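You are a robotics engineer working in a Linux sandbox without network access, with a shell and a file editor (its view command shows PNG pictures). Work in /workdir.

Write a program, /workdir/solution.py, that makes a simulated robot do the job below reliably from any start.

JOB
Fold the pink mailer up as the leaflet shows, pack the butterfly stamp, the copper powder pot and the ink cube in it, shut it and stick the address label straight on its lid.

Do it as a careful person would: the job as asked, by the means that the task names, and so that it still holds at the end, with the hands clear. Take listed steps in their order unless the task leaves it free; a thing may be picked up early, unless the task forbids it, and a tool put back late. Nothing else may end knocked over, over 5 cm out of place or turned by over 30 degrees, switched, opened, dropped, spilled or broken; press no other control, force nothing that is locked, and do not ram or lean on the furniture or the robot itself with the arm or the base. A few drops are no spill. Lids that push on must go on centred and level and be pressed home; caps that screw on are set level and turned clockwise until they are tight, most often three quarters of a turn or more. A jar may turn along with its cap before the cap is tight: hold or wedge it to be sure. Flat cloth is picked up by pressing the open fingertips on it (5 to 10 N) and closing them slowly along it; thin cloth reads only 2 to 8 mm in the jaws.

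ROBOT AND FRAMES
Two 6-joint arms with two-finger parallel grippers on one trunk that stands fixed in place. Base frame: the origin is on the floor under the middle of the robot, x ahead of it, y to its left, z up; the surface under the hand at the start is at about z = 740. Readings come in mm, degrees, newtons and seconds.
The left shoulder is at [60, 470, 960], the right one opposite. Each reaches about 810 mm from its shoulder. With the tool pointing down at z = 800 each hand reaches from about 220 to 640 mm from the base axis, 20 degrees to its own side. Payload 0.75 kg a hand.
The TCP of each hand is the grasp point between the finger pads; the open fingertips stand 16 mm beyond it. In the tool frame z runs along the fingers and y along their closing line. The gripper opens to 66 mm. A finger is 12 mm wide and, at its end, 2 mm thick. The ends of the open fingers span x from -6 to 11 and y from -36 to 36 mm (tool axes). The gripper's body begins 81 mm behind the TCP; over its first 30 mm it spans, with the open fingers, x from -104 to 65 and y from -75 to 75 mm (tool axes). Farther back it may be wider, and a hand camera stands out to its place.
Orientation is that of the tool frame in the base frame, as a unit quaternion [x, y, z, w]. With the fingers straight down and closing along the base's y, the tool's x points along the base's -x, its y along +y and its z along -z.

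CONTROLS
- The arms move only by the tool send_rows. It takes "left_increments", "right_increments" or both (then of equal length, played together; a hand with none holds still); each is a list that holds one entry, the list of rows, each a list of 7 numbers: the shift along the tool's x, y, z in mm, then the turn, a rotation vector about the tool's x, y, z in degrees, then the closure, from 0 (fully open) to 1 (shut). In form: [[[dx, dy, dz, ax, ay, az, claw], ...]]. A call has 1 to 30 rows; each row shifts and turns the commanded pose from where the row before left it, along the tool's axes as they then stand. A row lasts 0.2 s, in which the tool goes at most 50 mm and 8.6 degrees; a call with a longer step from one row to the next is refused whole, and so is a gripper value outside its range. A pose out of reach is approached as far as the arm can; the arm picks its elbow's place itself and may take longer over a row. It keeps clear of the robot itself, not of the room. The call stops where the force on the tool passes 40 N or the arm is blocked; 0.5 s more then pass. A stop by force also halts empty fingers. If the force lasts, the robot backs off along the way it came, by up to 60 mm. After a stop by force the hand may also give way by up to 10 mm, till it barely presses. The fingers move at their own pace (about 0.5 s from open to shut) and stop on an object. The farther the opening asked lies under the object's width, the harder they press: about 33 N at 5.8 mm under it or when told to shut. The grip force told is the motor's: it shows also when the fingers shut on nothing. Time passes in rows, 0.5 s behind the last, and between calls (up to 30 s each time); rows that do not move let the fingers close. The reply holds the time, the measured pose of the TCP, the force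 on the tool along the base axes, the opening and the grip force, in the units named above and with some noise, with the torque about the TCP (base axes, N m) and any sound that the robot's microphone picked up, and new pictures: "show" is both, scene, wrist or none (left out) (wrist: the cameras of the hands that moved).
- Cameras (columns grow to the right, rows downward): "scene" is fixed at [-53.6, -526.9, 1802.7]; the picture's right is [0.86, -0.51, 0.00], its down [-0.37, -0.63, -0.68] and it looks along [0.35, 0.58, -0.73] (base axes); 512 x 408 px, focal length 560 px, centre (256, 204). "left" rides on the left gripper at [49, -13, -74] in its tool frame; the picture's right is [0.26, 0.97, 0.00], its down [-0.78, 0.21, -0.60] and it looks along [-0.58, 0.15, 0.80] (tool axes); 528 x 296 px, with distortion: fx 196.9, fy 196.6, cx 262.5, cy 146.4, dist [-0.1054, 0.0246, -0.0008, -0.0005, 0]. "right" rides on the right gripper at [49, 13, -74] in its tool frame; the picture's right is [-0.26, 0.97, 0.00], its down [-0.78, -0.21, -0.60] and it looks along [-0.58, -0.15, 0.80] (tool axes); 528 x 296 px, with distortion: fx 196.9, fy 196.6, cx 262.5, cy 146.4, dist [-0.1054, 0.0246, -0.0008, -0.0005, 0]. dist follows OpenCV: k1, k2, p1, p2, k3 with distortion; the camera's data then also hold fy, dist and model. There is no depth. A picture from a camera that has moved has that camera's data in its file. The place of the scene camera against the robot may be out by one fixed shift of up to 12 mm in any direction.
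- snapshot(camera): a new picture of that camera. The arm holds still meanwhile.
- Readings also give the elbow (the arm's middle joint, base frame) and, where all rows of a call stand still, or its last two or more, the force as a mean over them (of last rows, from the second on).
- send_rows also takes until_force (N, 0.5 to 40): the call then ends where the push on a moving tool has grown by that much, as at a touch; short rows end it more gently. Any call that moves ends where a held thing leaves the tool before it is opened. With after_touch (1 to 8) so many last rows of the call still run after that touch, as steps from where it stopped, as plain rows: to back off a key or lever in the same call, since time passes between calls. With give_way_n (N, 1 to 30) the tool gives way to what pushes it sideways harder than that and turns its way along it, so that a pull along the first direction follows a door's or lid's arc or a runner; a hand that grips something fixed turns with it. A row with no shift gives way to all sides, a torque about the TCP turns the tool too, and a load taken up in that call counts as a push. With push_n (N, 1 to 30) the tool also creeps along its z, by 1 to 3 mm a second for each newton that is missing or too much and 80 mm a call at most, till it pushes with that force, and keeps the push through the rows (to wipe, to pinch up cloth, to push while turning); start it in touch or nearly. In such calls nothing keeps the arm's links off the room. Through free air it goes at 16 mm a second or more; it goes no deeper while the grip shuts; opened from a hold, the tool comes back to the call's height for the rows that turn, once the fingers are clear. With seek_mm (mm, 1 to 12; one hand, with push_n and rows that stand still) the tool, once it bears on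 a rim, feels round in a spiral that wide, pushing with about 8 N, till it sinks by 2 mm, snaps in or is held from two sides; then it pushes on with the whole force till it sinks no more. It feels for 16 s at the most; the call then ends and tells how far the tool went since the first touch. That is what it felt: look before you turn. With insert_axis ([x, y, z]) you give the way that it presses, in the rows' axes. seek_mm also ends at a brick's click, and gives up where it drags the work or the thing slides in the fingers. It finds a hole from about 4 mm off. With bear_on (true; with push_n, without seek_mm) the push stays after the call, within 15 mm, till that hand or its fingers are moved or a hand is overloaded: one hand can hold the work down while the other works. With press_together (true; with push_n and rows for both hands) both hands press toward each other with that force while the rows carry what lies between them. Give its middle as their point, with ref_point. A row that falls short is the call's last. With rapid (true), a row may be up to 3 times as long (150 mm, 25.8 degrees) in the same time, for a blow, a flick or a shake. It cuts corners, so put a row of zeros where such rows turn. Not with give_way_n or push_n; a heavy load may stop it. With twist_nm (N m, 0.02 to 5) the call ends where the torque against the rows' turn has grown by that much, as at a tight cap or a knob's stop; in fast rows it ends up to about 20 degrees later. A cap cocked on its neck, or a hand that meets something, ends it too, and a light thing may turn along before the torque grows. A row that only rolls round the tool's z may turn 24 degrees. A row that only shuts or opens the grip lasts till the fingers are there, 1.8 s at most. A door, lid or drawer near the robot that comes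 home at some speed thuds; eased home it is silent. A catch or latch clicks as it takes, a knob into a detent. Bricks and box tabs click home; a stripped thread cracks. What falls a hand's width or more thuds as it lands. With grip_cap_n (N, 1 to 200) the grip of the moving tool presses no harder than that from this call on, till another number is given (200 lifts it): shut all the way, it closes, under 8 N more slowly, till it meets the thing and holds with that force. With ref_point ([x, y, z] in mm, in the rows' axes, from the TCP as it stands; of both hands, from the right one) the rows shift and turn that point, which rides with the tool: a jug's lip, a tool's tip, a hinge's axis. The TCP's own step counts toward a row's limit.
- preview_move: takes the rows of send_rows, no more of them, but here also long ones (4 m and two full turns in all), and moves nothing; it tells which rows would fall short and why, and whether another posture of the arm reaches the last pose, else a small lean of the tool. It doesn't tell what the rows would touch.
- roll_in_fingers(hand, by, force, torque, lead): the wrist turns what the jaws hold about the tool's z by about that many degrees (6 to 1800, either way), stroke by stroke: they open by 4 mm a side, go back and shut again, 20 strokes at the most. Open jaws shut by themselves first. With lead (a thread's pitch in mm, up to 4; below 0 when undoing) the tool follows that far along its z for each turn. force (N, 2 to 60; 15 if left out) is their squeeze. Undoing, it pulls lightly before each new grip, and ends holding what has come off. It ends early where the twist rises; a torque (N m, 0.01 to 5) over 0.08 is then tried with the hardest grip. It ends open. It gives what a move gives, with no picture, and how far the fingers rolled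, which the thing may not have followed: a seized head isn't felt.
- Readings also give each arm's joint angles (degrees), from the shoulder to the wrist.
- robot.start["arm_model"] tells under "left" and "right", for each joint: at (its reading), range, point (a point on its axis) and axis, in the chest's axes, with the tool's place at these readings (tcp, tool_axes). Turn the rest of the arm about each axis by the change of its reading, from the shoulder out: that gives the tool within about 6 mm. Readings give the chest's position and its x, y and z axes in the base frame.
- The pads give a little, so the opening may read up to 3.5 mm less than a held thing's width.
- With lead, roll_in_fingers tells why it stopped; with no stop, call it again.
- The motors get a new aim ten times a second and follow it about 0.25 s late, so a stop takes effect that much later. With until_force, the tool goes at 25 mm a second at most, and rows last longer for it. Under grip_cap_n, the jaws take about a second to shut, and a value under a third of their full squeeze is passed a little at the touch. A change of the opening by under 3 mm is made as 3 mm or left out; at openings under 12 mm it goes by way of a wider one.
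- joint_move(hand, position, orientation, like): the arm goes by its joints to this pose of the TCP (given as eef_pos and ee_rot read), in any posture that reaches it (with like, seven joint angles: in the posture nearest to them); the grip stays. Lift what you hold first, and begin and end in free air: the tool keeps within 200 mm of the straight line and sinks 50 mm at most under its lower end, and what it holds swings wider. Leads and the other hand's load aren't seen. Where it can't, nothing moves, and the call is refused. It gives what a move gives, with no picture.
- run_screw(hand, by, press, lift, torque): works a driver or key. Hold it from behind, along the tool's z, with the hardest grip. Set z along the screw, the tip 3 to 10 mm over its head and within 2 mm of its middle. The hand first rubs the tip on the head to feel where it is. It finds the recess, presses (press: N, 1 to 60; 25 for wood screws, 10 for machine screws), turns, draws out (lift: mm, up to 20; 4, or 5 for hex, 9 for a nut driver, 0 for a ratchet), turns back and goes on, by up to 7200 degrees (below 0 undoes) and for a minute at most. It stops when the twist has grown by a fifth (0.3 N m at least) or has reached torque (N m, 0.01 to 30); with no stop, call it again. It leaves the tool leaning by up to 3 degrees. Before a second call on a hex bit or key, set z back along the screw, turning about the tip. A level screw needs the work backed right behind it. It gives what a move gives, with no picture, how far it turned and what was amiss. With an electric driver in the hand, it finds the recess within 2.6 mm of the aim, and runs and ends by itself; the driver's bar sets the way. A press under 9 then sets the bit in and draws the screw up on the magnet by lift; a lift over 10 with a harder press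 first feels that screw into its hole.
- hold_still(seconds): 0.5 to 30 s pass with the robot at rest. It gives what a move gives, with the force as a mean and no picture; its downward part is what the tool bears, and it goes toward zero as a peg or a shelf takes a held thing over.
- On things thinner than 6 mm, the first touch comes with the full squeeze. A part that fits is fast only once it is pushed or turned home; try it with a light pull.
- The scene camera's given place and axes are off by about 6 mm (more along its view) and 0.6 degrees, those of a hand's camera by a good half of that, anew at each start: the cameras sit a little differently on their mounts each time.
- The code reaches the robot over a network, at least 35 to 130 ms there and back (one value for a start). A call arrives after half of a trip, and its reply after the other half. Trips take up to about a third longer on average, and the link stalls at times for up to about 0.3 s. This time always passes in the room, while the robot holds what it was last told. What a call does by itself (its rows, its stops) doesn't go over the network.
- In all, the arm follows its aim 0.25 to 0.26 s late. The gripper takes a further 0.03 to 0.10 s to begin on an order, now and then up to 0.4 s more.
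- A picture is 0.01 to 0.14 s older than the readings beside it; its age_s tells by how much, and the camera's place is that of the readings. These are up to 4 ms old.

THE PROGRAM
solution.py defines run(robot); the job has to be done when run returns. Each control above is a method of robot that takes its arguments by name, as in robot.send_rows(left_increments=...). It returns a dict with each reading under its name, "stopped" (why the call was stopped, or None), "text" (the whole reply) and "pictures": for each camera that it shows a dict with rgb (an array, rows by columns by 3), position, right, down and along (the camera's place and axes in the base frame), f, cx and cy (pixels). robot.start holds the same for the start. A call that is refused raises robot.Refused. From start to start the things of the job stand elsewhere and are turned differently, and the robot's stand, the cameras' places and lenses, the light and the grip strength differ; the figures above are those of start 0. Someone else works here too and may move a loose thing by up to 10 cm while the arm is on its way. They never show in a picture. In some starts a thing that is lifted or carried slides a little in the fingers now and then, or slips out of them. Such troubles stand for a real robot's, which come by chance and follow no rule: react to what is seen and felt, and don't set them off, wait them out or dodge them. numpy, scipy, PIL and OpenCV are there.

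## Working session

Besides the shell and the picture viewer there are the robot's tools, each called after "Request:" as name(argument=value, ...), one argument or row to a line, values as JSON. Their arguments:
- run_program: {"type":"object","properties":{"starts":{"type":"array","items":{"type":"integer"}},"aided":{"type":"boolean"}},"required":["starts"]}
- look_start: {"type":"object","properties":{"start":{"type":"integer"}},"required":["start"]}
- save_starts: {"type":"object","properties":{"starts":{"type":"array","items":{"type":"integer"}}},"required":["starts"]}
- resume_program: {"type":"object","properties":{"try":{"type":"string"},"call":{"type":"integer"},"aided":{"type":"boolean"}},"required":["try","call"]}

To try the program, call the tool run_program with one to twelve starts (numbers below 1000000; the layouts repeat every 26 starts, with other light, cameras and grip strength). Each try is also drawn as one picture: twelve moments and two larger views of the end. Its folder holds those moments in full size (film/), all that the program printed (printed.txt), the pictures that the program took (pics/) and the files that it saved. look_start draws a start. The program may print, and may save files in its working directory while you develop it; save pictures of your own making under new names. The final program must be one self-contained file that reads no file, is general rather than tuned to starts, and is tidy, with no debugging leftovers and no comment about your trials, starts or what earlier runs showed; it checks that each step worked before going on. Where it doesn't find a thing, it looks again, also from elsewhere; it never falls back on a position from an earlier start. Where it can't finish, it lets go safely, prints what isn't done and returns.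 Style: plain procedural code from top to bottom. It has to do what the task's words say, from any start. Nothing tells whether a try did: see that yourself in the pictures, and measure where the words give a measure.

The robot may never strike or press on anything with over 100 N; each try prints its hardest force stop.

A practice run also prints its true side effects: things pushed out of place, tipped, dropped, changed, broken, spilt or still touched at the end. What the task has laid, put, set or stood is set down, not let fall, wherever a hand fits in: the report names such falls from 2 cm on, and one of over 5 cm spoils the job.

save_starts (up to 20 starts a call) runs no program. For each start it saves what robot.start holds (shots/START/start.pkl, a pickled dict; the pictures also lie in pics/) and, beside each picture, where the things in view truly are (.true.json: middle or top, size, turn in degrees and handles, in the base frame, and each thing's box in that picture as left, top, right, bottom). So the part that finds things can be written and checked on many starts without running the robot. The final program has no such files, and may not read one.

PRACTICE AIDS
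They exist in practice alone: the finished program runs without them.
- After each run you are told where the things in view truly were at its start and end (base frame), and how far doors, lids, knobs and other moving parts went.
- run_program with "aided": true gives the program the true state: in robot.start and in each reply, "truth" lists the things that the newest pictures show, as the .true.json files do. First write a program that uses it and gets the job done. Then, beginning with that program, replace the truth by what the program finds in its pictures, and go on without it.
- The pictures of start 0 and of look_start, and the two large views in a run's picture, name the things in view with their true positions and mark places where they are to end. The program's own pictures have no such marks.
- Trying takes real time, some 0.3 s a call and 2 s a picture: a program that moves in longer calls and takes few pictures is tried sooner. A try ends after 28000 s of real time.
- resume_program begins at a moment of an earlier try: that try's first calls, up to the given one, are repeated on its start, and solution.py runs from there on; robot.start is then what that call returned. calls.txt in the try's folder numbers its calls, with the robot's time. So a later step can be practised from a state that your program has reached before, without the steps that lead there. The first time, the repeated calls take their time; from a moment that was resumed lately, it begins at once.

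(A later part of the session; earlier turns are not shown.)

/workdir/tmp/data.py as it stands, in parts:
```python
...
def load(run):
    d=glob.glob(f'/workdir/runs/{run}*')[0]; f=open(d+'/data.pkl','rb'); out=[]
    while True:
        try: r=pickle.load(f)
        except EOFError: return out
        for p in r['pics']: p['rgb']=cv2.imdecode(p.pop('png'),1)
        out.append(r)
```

```bash
cd /workdir; ls; ls runs | tail -30; cat tmp/ed.py tmp/n.sh tmp/log.py tmp/data.py; cat dev/mock.py
```

```text
__pycache__
b.sh
dev
mk.sh
pics
runs
shots
solution.py
src
start0
tmp
048_start5
049_start5
050_start5
051_start5
052_start5
053_start5
054_start5
055_start5
056_start5
057_start5
058_start5
059_start5
060_start5
061_start0
061_start14
061_start16
061_start7
062_start0
062_start13
062_start14
062_start16
062_start5
062_start7
063_start0
063_start13
063_start14
063_start16
063_start5
063_start7
064_start5
import re
def load(n): return open('/workdir/src/%s.py'%n).read()
def save(n,s): open('/workdir/src/%s.py'%n,'w').write(s)
def rep(s,a,b):
    assert s.count(a)==1,(s.count(a),a); return s.replace(a,b)
def fn(s,name,new):
    """replace a top-level function"""
    m=re.search(r'^def %s\(.*?(?=^\S|\Z)'%name,s[:],re.S|re.M) 
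    i=s.index('def %s('%name) if s.startswith('def %s('%name) else s.index('\ndef %s('%name)+1
    m=re.compile(r'^\S',re.M).search(s,s.index('\n',i)+1); j=m.start() if m else len(s)
    return s[:i]+(new.strip('\n')+'\n\n\n' if new.strip() else '')+s[j:]
#!/bin/bash
# n.sh run a b : notes between steps a and b
awk -v a=$2 -v b=$3 '/== /{k=$3} k>=a && k<=b' /workdir/runs/$1/notes.txt | sed -e 's/| unknown.*|/|/' -e 's/TEXT ..stopped in/STOP/' -e 's/: the force on the tool passed its limit at//' -e 's/(the readings.*//' -e 's/  */ /g' -e 's/\. / /g' -e 's/\.\]/]/g' | cut -c1-${4:-190}
import pickle,sys,glob,numpy as np
d=glob.glob(f'/workdir/runs/{sys.argv[1]}*')[0]
f=open(d+'/log.pkl','rb'); a,b=int(sys.argv[2]),int(sys.argv[3]); hs=sys.argv[4:] or ['left','right']
def s(v): return '%4.0f %4.0f %4.0f'%tuple(v)
while True:
    try: r=pickle.load(f)
    except EOFError: break
    if a<=r['n']<=b: print(r['n'],*['| %s %s off %s P%2.0f F %s w%2.0f'%(h[0],s(r[h]['tip']),s(r[h]['off']),r[h]['press'],s(r[h]['F']),r[h]['w']) for h in hs],'<'.join(r['by'].split('<')[-2:]))
import pickle, glob, cv2, numpy as np
def load(run):
    d=glob.glob(f'/workdir/runs/{run}*')[0]; f=open(d+'/data.pkl','rb'); out=[]
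    while True:
        try: r=pickle.load(f)
        except EOFError: return out
        for p in r['pics']: p['rgb']=cv2.imdecode(p.pop('png'),1)
        out.append(r)
"""Kinematic stand-in: python3 dev/mock.py START...; checks reach and clearances only."""
import sys, pickle, json, glob, numpy as np, os, cv2
from scipy.spatial.transform import Rotation
src=''.join(open('/workdir/src/%s.py'%n).read() for n in ('a_motion','b_vision','c_job','dev'))
V=int(os.environ.get('V',0))
def one(sn):
    start=pickle.load(open(f'/workdir/shots/{sn}/start.pkl','rb'))
    T={}
    for f in glob.glob(f'/workdir/shots/{sn}/pics/*.true.json'):
        for t in json.load(open(f))['things']: T[t['name']]=t
    start['truth']=list(T.values())
    G={'__name__':'sol'}; exec(compile(src,'solution.py','exec'),G); S=G['S']
    GRID={}
    for n,(_,_,_,o) in G['PANELS'].items():
        o=np.array(o,np.float32); g=[(u,v,0) for u in np.arange(o[:,0].min(),o[:,0].max(),9) for v in np.arange(o[:,1].min(),o[:,1].max(),9) if cv2.pointPolygonTest(o,(float(u),float(v)),False)>0]
        GRID[n]=np.array(g+[(*p,0) for p in G['edge_points'](np.vstack([o,o[:1]]),6)[0]])
    out=[]; seenbad={}
    class R:
        Refused=RuntimeError
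        def __init__(s): s.start=start; s.r=dict(start,text='t: 0 click'); s.n=0; s.pics=0
        def send_rows(s,**k):
            s.n+=1; r=dict(s.r)
            for h in ('left','right'):
                rows=k.get(h+'_increments')
                if not rows: continue
                assert len(rows[0])<=30
                for w in rows[0]: assert np.linalg.norm(w[:3])<=50 and np.linalg.norm(w[3:6])<=8.6 and 0<=w[6]<=1
                arm=S[h]; q=arm['aim']; p,Rm=G['fk'](arm,q)[:2]
                r[h+'_eef_pos']=list(p); r[h+'_ee_rot']=list(Rotation.from_matrix(Rm).as_quat()); r[h+'_joint angles']=list(np.insert(np.degrees(q),2,0))
                by=G['callers'](); w=66*(1-rows[0][-1][6]); n=len(rows[0])
                if w<0.1 and ('pinch' in by or 'fold_wing' in by or 0<s.r[h+'_gripper_width']==2.5): w=2.5
                if w<0.1 and ('pick_up' in by and by.startswith('grip') or S['carrying'] and h=='left'): w=40
                r[h+'_gripper_width']=w
            r['t']+=0.2*n+0.5; s.r=r; return r
        def snapshot(s,camera): s.pics+=1; return dict(s.r,pictures=start['pictures'])
    play=G['play']
    def checked(paths,free=False):
        for h,path in paths.items():
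            o=G['other'](h); worst={}
            po,Ro=G['fk'](S[o],S[o]['aim'])[:2]; Bo=G['hand_balls'](o,S[o]['opening']); Po=po+Bo[:,:3]@Ro.T
            frames=G['panel_frames'](S['fold'],S['place']) if 'place' in S and V>1 else {}; keep=[2,3]+list(range(6,18))
            by=G['callers']().replace('checked<','')
            last=S[h]['aim']
            for i,(q,w,_) in enumerate(path):
                if len(paths)>1: po,Ro=G['fk'](S[o],paths[o][i][0])[:2]; Po=po+Bo[:,:3]@Ro.T
                p,Rm=G['fk'](S[h],q)[:2]
                B=G['hand_balls'](h,w); P=p+B[:,:3]@Rm.T
                d={'stand':(np.hypot(np.maximum(P[:,0]-180,0),np.maximum(P[:,2]-833,0))-B[:,3]).min()-6,'table':(P[8:,2]-740-B[8:,3]).min(),
                   'jump':25-np.degrees(np.abs(q-last).max()),'q6':175-abs(np.degrees(q[5]))}
                last=q
                d['other']=(np.linalg.norm(P[:,None]-Po,axis=2)-B[:,3:]-Bo[:,3]).min()
                if 'far' in S: d['leaflet']=(S['far']+15-(P[:,0]+B[:,3]-0.6*(P[:,2]-740)))[np.abs(P[:,1]-T['pink mailer']['centre'][1])<230].min(initial=99)
                for n in S['seen']:
                    if not(('pack' in by or 'clear_space' in by) and n==cur[0] or 'label' in by and n=='address label'): d[n.split()[-1]]=(G['gap'](P,[n])-B[:,3]).min()
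                for n,(Q,t) in frames.items():
                    if n!='base': d[n]=(np.linalg.norm((GRID[n]@Q.T+t)[:,None]-P[keep],axis=2)-B[keep,3]).min()+3
                for k,v in d.items(): worst[k]=min(worst.get(k,99),v)
            if V and worst['jump']<3: print(by,np.degrees([S[h]['aim']]+[x[0] for x in path])[:,3:].round().tolist())
            for k,v in worst.items():
                if v<3 and not (k=='stamp' and v>-1):
                    kk=(by.split('<')[-1] if V else by.split('<')[-1].split(':')[0],h[0],k); seenbad[kk]=min(seenbad.get(kk,99),round(v))
        return play(paths,free)
    G['play']=checked
    cur=[None]; pick=G['pick_up']
    def pick_up(name):
        cur[0]=name
        if 'clear_space' in G['callers'](): out.append('MOVE '+name.split()[-1])
        return pick(name)
    G['pick_up']=pick_up
    mr=G['make_room']
    def make_room(h,stage):
        mr(h,stage); out.append('%s(%d,%d|%d)'%(G['short'](stage).replace('left','L').replace('right','R'),*S['place'][:2],G['best_place'](stage)[1]))
    G['make_room']=make_room
    att=G['attempt']
    def attempt(what,act,*a,tries):
        def named(*b): return act(*b)
        return att(what,act,*a,tries=tries)
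    G['MOCK']=True
    def callers():
        f,names=sys._getframe(1),[]
        while f:
            names.append('%s:%d'%(f.f_code.co_name,f.f_lineno) if f.f_back and f.f_back.f_code.co_name=='counted' else f.f_code.co_name); f=f.f_back
        return '<'.join(n for n in names[:names.index('counted')] if n not in ('take','play','g','checked','send_rows','<dictcomp>')) if 'counted' in names else ''
    G['callers']=callers
    rb=R(); G['print']=lambda *a: out.append('\n   !! '+' '.join(map(str,a))[:150]) if not a[0].startswith('ended') else None
    G['run'](rb)
    print('%2d'%sn,' '.join(out),'calls',rb.n,'t',round(rb.r['t']))
    if seenbad: print('     ',', '.join('%s %s %s %d'%(*k,v) for k,v in seenbad.items()))
os.chdir('/workdir/tmp')
for a in sys.argv[1:]: one(int(a))
```

View /workdir/start0/pics/000_scene.png

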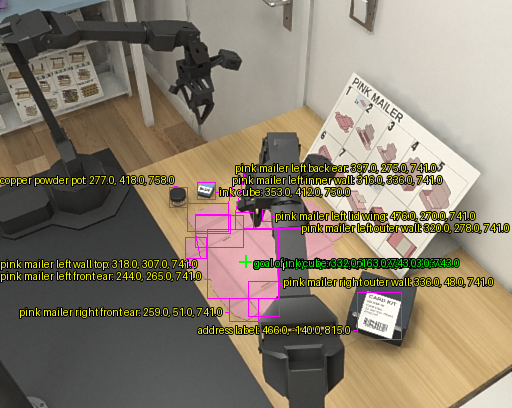

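```bash
cd /workdir && ls pics tmp | head -150; ls tmp/*leaf* pics/*leaf* 2>/dev/null
```

```text
pics:

tmp:
a.png
a1.py
a10.py
a2.py
a3.py
a3b.py
a4.py
a5.py
a6.py
a7.py
a8.py
a9.py
avg.npy
b.png
cal.pkl
ck_s_bump.pkl
ck_s_close.pkl
ck_s_ear.pkl
ck_s_ears.pkl
ck_s_front.pkl
ck_s_front2.pkl
ck_s_hold.pkl
ck_s_known.pkl
ck_s_left.pkl
ck_s_lid.pkl
ck_s_pick.pkl
ck_s_prelift.pkl
ck_s_raise.pkl
ck_s_right.pkl
ck_s_roll.pkl
ck_s_roll2.pkl
ck_s_seat.pkl
ck_s_shift.pkl
ck_s_side.pkl
ck_s_side2.pkl
ck_s_stick.pkl
ck_s_swap.pkl
ck_s_tuck.pkl
ck_s_wing1.pkl
ck_s_wing2.pkl
ck_s_x.pkl
comp.py
crops.py
data.py
ed.py
feed.py
fit5.pkl
fit5b.pkl
geo.py
layouts.png
log.py
m.png
m0.png
m1.png
m2.png
mockA.txt
mockB.txt
mont.py
mp.py
n.sh
o1.txt
o2.txt
pics.pkl
plat.py
q.py
src_061
src_062
stiff.py
stiff2.py
tmpl.py
top.py
top2.py
views.py
vis.py
```

```bash
cd /workdir && cat tmp/mp.py && python3 - <<'E'
import sys; sys.path.insert(0,'tmp')
from data import load
import cv2, numpy as np
D=load('063_start14')
print([(r['kind'],r['n']) for r in D][:8], len(D))
p=D[0]['pics'][0]
im=p['rgb'][...,::-1]
print(im.shape)
cv2.imwrite('tmp/a.png',cv2.resize(im[40:300,260:512],None,fx=4,fy=4,interpolation=cv2.INTER_CUBIC))
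E
```

```text
import sys, glob, numpy as np, cv2
# usage: mp.py out cols scale files...
out,cols,sc=sys.argv[1],int(sys.argv[2]),float(sys.argv[3])
ims=[]
for f in sys.argv[4:]:
    im=cv2.imread(f); im=cv2.resize(im,None,fx=sc,fy=sc,interpolation=cv2.INTER_CUBIC if sc>1 else cv2.INTER_AREA)
    cv2.putText(im,f.split('/')[-1][:-4],(4,16),0,0.55,(0,255,255),2); ims.append(im)
H=max(i.shape[0] for i in ims);W=max(i.shape[1] for i in ims)
ims=[cv2.copyMakeBorder(i,0,H-i.shape[0],0,W-i.shape[1],0) for i in ims]
while len(ims)%cols: ims.append(np.zeros_like(ims[0]))
cv2.imwrite(out,np.vstack([np.hstack(ims[i:i+cols]) for i in range(0,len(ims),cols)]))
[('overview', 5), ('survey', 35), ('locate', 44), ('locate', 58), ('locate', 67), ('locate', 79), ('locate', 90), ('locate', 104)] 58
(408, 512, 3)
```

View /workdir/tmp/a.png

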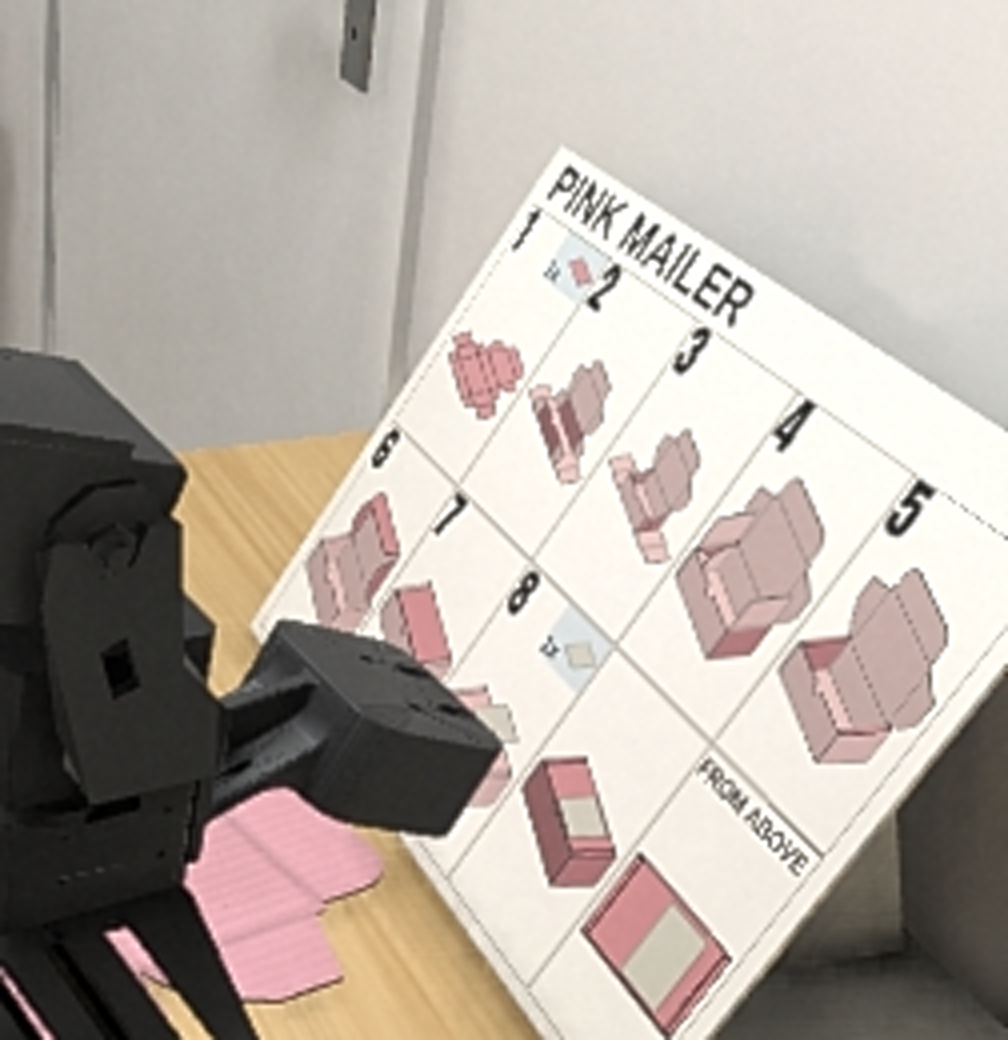

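```bash
cd /workdir && grep -h "TEXT" runs/063_*/notes.txt | sed 's/^ *[0-9]* //' | sed 's/[0-9.-]\+/N/g' | sort | uniq -c | sort -rn | cut -c1-260; grep -n "left the tool" runs/063_*/notes.txt | cut -c1-120 | head; tmp/n.sh 063_start14 11 19 170
```

```text
      7 TEXT ['stopped in row N (right hand): the force on the tool passed its limit at N N (the readings are from after the stop); the commanded pose is now the measured one']
      7 TEXT ['stopped in row N (left hand): the force on the tool passed its limit at N N (the readings are from after the stop); the commanded pose is now the measured one']
      3 TEXT ['heard: click']
 272 == 11 crease the left side
 286 [351 6 -85] Lfe=88 Rfe=89 Lbe=90 F=85 | moved [ 5.6 0.7 -1.2] | crease_side:1205
 295 [351 6 -87] Rbe=88 Rfe=89 B=80 F=85 | moved [ 0 0 -1.8] | crease_side:1205
 302 probe heeled [-0 -1 -0] Rbe=87 Rout=6 Rfe=89 Lfe=88 B=80 T=6 | l off [-1 0 -1] w65.7 r off [ 2 -1 -0] w1.8 
 306 probe up [-3 -3 2] Rbe=91 Lin=4 Ltop=6 Rfe=89 Lfe=89 Lout=85 | l off [-0 5 1] w65.7 r off [ 2 -1 -0] w1.8 
 308 probe 70 [-4 -3 2] Rbe=91 Lin=13 Ltop=78 Rfe=89 Lfe=106 Lout=92 Lbe=100 | l off [2 5 4] w41.7 r off [ 2 -1 -0] w1.8 
 311 probe 118 [-4 -3 2] Rbe=91 Lin=36 Ltop=96 Lout=90 Lfe=90 Rfe=89 Lbe=92 F=85 | l off [5 4 7] w9.6 r off [1 1 1] w1.8 
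 316 [347 3 -85] Rbe=91 Rfe=89 B=92 F=86 Lin=16 | moved [-4 -3 1.4] | crease_side:1221
 316 == 12 roll the left side over
 320 [346 2 -86] Rbe=89 Rfe=89 B=79 F=86 Lin=16 | moved [-1 -1 -1.1] | roll_side:1228
 325 probe over [ 0 0 -0] Rbe=89 Lin=16 Ltop=65 Lfe=95 Lout=91 Rfe=89 Lbe=96 | l off [ 7 -1 9] w37.8 r off [2 1 0] w1.8 
 327 STOP row 8 (left hand) 40 N 
 336 [346 -1 -88] Rbe=88 Rfe=89 B=92 F=85 Lin=14 | moved [-0 -3 -1.8] | 
 340 [344 -1 -89] Rbe=88 Rfe=89 B=79 F=85 Lin=14 | moved [-2 0 -1.1] | roll_side:1228
 346 probe over [-1 0 -0] Rbe=89 Ltop=62 Lin=19 Lfe=99 Lout=91 Rfe=89 Lbe=96 | l off [ 4 -2 7] w36.6 r off [ 1 -1 0] w1.8 
 348 STOP row 12 (left hand) 40 N 
 357 [335 -9 -86] Rbe=93 Rfe=90 B=92 F=84 Lin=16 Lbe=92 | moved [-9 -8 3.3] | 
 361 [333 -9 -88] Rbe=88 Rfe=89 B=78 F=84 Lin=16 | moved [-2 0 -1.8] | roll_side:1228
 366 probe over [-1 0 -0] Rbe=89 Ltop=77 Lin=24 Lfe=89 Lout=87 Rfe=89 Lbe=92 | l off [-0 -4 -2] w37.8 r off [ 1 -1 0] w1.8 
 369 probe curl [-3 -1 -2] Rbe=88 Lfe=92 Lin=55 Lout=90 Ltop=98 Lbe=91 Rfe=89 | l off [ 2 -9 6] w30.0 r off [ 1 -2 1] w1.8 
 372 probe pinch [-3 -1 -2] Rbe=88 Lfe=90 Lin=107 Lout=90 Ltop=73 Lbe=90 Rfe=89 | l off [-4 -6 -0] w8.4 r off [ 2 -2 1] w1.8 
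 376 probe pushed [-4 -1 -1] Rbe=88 Lfe=90 Lin=105 Lout=90 Ltop=75 Lbe=90 Rfe=89 | l off [-1 -3 -1] w9.0 r off [ 1 -2 1] w1.8 
 380 probe free [-7 -1 0] Rbe=90 Ltop=77 Lfe=90 Rfe=89 Lin=102 Lout=90 Lbe=90 | l off [ 2 -4 -1] w32.7 r off [ 1 -3 1] w1.8 
 383 TEXT ['heard: click']
 395 [326 -9 -87] Ltop=90 Rfe=89 Lout=90 Lin=90 Rbe=91 Lfe=89 Lbe=89 | moved [-7 0 1] | roll_side:1267
 395 == 13 crease the right side
 402 [326 -10 -87] Lfe=90 Lin=91 Lout=90 Ltop=90 F=89 B=90 Rfe=89 | moved [-0 -1 0.1] | crease_side:1205
 409 probe heeled [-0 1 0] Lfe=89 Lin=91 Lout=90 Ltop=90 Rfe=89 Rbe=91 F=89 T=6 | l off [ 1 0 -1] w8.4 r off [-1 2 2] w66.0 
 413 probe up [0 0 0] Lfe=89 Lin=91 Lout=90 Ltop=90 Rin=4 Rtop=5 Rfe=89 Rout=89 F=89 | l off [ 1 0 -1] w8.4 r off [-2 -4 0] w66.0 
 415 probe 70 [0 0 0] Lfe=90 Lin=91 Lout=90 Ltop=90 Rin=10 Rtop=87 F=89 Rfe=90 Rout=90 Rbe=91 | l off [ 2 0 -1] w8.4 r off [-3 -4 1] w41.7 
 417 probe 118 [0 0 0] Lfe=90 Lin=91 Lout=90 Ltop=90 Rin=36 Rfe=89 Rtop=99 Rout=89 F=89 Rbe=90 | l off [ 2 0 -1] w8.4 r off [-4 -5 2] w9.9 
 422 [326 -11 -87] Lfe=90 Lin=91 Lout=90 Ltop=90 F=89 B=90 Rin=16 Rfe=89 | moved [-0 -1 0] | crease_side:1221
 422 == 14 roll the right side over
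 425 [326 -11 -87] Lfe=90 Lin=91 Lout=90 Ltop=90 F=89 B=90 Rin=16 Rfe=89 | moved [0 0 0] | roll_side:1228
 431 probe over [ 0 0 -0] Lfe=90 Lin=91 Lout=90 Ltop=90 Rin=16 Rtop=64 Rfe=90 Rout=90 Rbe=90 | l off [ 2 0 -1] w8.4 r off [-6 -2 9] w36.6 
 432 STOP row 13 (right hand) 40 N 
 441 [327 -10 -86] Lfe=90 Lin=90 Lout=90 Ltop=90 F=89 B=89 Rfe=89 Rbe=91 | moved [1 1 0.7] | 
 444 [327 -10 -86] Lfe=90 Lin=90 Lout=90 Ltop=90 F=89 B=89 Rfe=89 Rbe=91 | moved [0 0 0] | roll_side:1228
 449 probe over [ 0 0 -0] Lfe=90 Lin=90 Lout=90 Rtop=77 Ltop=90 Rin=20 Rfe=89 Rout=86 Rbe=91 | l off [ 2 1 -1] w8.4 r off [ 1 -0 1] w37.5 
 451 probe curl [0 0 0] Rin=57 Lfe=90 Rout=89 Rfe=89 Lin=90 Lout=90 Ltop=90 Rtop=98 Rbe=90 F=89 | l off [ 2 1 -1] w8.4 r off [-1 -2 5] w29.1 
 454 probe pinch [ 0 0 -0] Rin=106 Rout=90 Lfe=90 Rfe=90 Lin=90 Lout=90 Ltop=90 Rtop=75 Rbe=90 F=89 | l off [ 2 1 -1] w8.4 r off [ 5 -0 0] w8.1 
 458 probe pushed [ 0 0 -1] Rin=106 Rout=90 Lfe=90 Rfe=90 Lin=90 Lout=90 Ltop=90 Rtop=74 Rbe=90 F=89 | l off [ 2 1 -1] w8.4 r off [ 0 -0 -0] w8.7 
 462 probe free [ 0 0 -1] Lfe=90 Lin=90 Lout=90 Ltop=91 Rtop=78 Rin=101 Rout=90 Rfe=89 Rbe=89 | l off [ 2 1 -1] w8.4 r off [-0 -1 -1] w32.7 
 466 TEXT ['heard: click']
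 473 [327 -11 -87] Lfe=90 Lin=90 Lout=90 Ltop=91 F=89 B=89 Rin=85 Rtop=94 Rfe=89 | moved [-0 -1 -0.7] | roll_side:1267
 473 == 15 place the tray
 483 [395 -0 -87] Ltop=90 Rtop=94 Lout=90 Lin=89 Rout=90 Rin=85 | moved [-0.4 -0.3 -0 ] | place_tray:1280
 483 == 16 pack the butterfly stamp
 489 spot butterfly stamp (array([352.7, 256.7, 764 ]), np.float64(49.97620531340803)) tilt 0 moved [0 0 0] in box [-259 -27.2 24 ] 136.71091309169964
 500 [395 -0 -87] Ltop=90 Lout=90 Lin=89 Rtop=94 Rout=90 F=89 | moved [0 0 0] | pack:1292
 509 STOP row 1 (left hand) 40 N 
 512 spot butterfly stamp (array([400.6, -35.3, 767 ]), np.float64(93.97620531340803)) tilt 0 moved [ 4.2 -4.1 0.2] in box [35.3 4 27 ] -179.3252227718379
 513 == 17 pack the copper powder pot
 523 spot copper powder pot (array([432.7, 250.6, 776 ]), np.float64(-67.02379468659197)) tilt 0 moved [0 0 0] in box [-248.4 52.5 36 ] 19.6747772281621
 539 [412 -4 -84] Ltop=90 Lout=90 Lin=90 Rtop=94 tuck=16 Rout=90 Rin=85 | moved [17 -4 2.5] | 
 549 spot copper powder pot (array([431.7, 250.6, 776 ]), np.float64(-67.02379468659197)) tilt 0 moved [-1 0 0] in box [-251.6 45.9 36 ] 17.15474073472393
 553 STOP row 3 (left hand) 55 N 
 561 [412 -4 -84] Ltop=90 Rtop=94 tuck=16 Lout=90 Lin=90 Rout=90 Rin=85 | moved [0 0 0] | 
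 568 spot copper powder pot (array([431.7, 250.6, 776 ]), np.float64(-67.02379468659197)) tilt 0 moved [0 0 0] in box [-251.6 45.9 36 ] 17.15474073472393
 581 [412 -4 -84] Ltop=90 Lout=90 Lin=90 Rtop=94 tuck=16 F=90 Rout=90 | moved [ 0 0 -0] | pack:1292
 593 spot copper powder pot (array([439.6, 29.6, 779 ]), np.float64(-34.02379468659197)) tilt 0 moved [10.3 1 0.2] in box [-31 31.3 39 ] 50.174083326564414
 594 == 18 pack the ink cube
 602 spot ink cube (array([522.7, 241.6, 760.5]), np.float64(-45.02379468659197)) tilt 0 moved [0 0 0] in box [-233.5 135.4 20.5] 39.174083326564414
 613 [414 -2 -87] Ltop=90 Lout=90 Lin=90 Rtop=94 tuck=47 F=90 Rout=90 | moved [ 2 2 -2.5] | pack:1292
 623 spot ink cube (array([385.6, 21.7, 763.5]), np.float64(2.9762053134080304)) tilt 0 moved [-2.4 -2.6 -0.3] in box [-25.6 -26.6 23.5] 89.6747772281621
 624 == 19 fold the flaps of the lid
 628 [415 -2 -87] Ltop=90 tuck=59 Rtop=94 Lout=90 Lin=90 Rout=90 Rin=85 | moved [ 1 -0 -0] | fold_lid_flaps:1324
 666 [ 390 -50 -108] tuck=104 Rtop=94 Rout=90 Lwing=72 Ltop=90 F=90 B=90 Lout=90 | moved [-25 -48 -21.3] | fold_lid_flaps:1336
 671 [ 390 -50 -108] Rtop=94 tuck=104 Lwing=72 Rout=90 Ltop=90 Rin=85 Lout=90 Lin=90 | moved [0 0 0] | fold_lid_flaps:1324
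 703 [ 354 -79 -134] tuck=104 Rtop=94 Rout=90 Rin=85 B=90 Lwing=72 Ltop=90 F=90 | moved [-36 -29 -25.8] | fold_lid_flaps:1336
 708 [ 354 -79 -134] tuck=104 Rtop=94 Rout=90 Rin=85 F=90 Lwing=72 Ltop=90 B=90 | moved [0 0 0] | fold_lid_flaps:1324
 712 [ 354 -79 -134] tuck=104 Rtop=94 F=90 Lwing=72 Rout=90 Rin=85 Ltop=90 Lin=90 | moved [ 0 0 -0] | 
```

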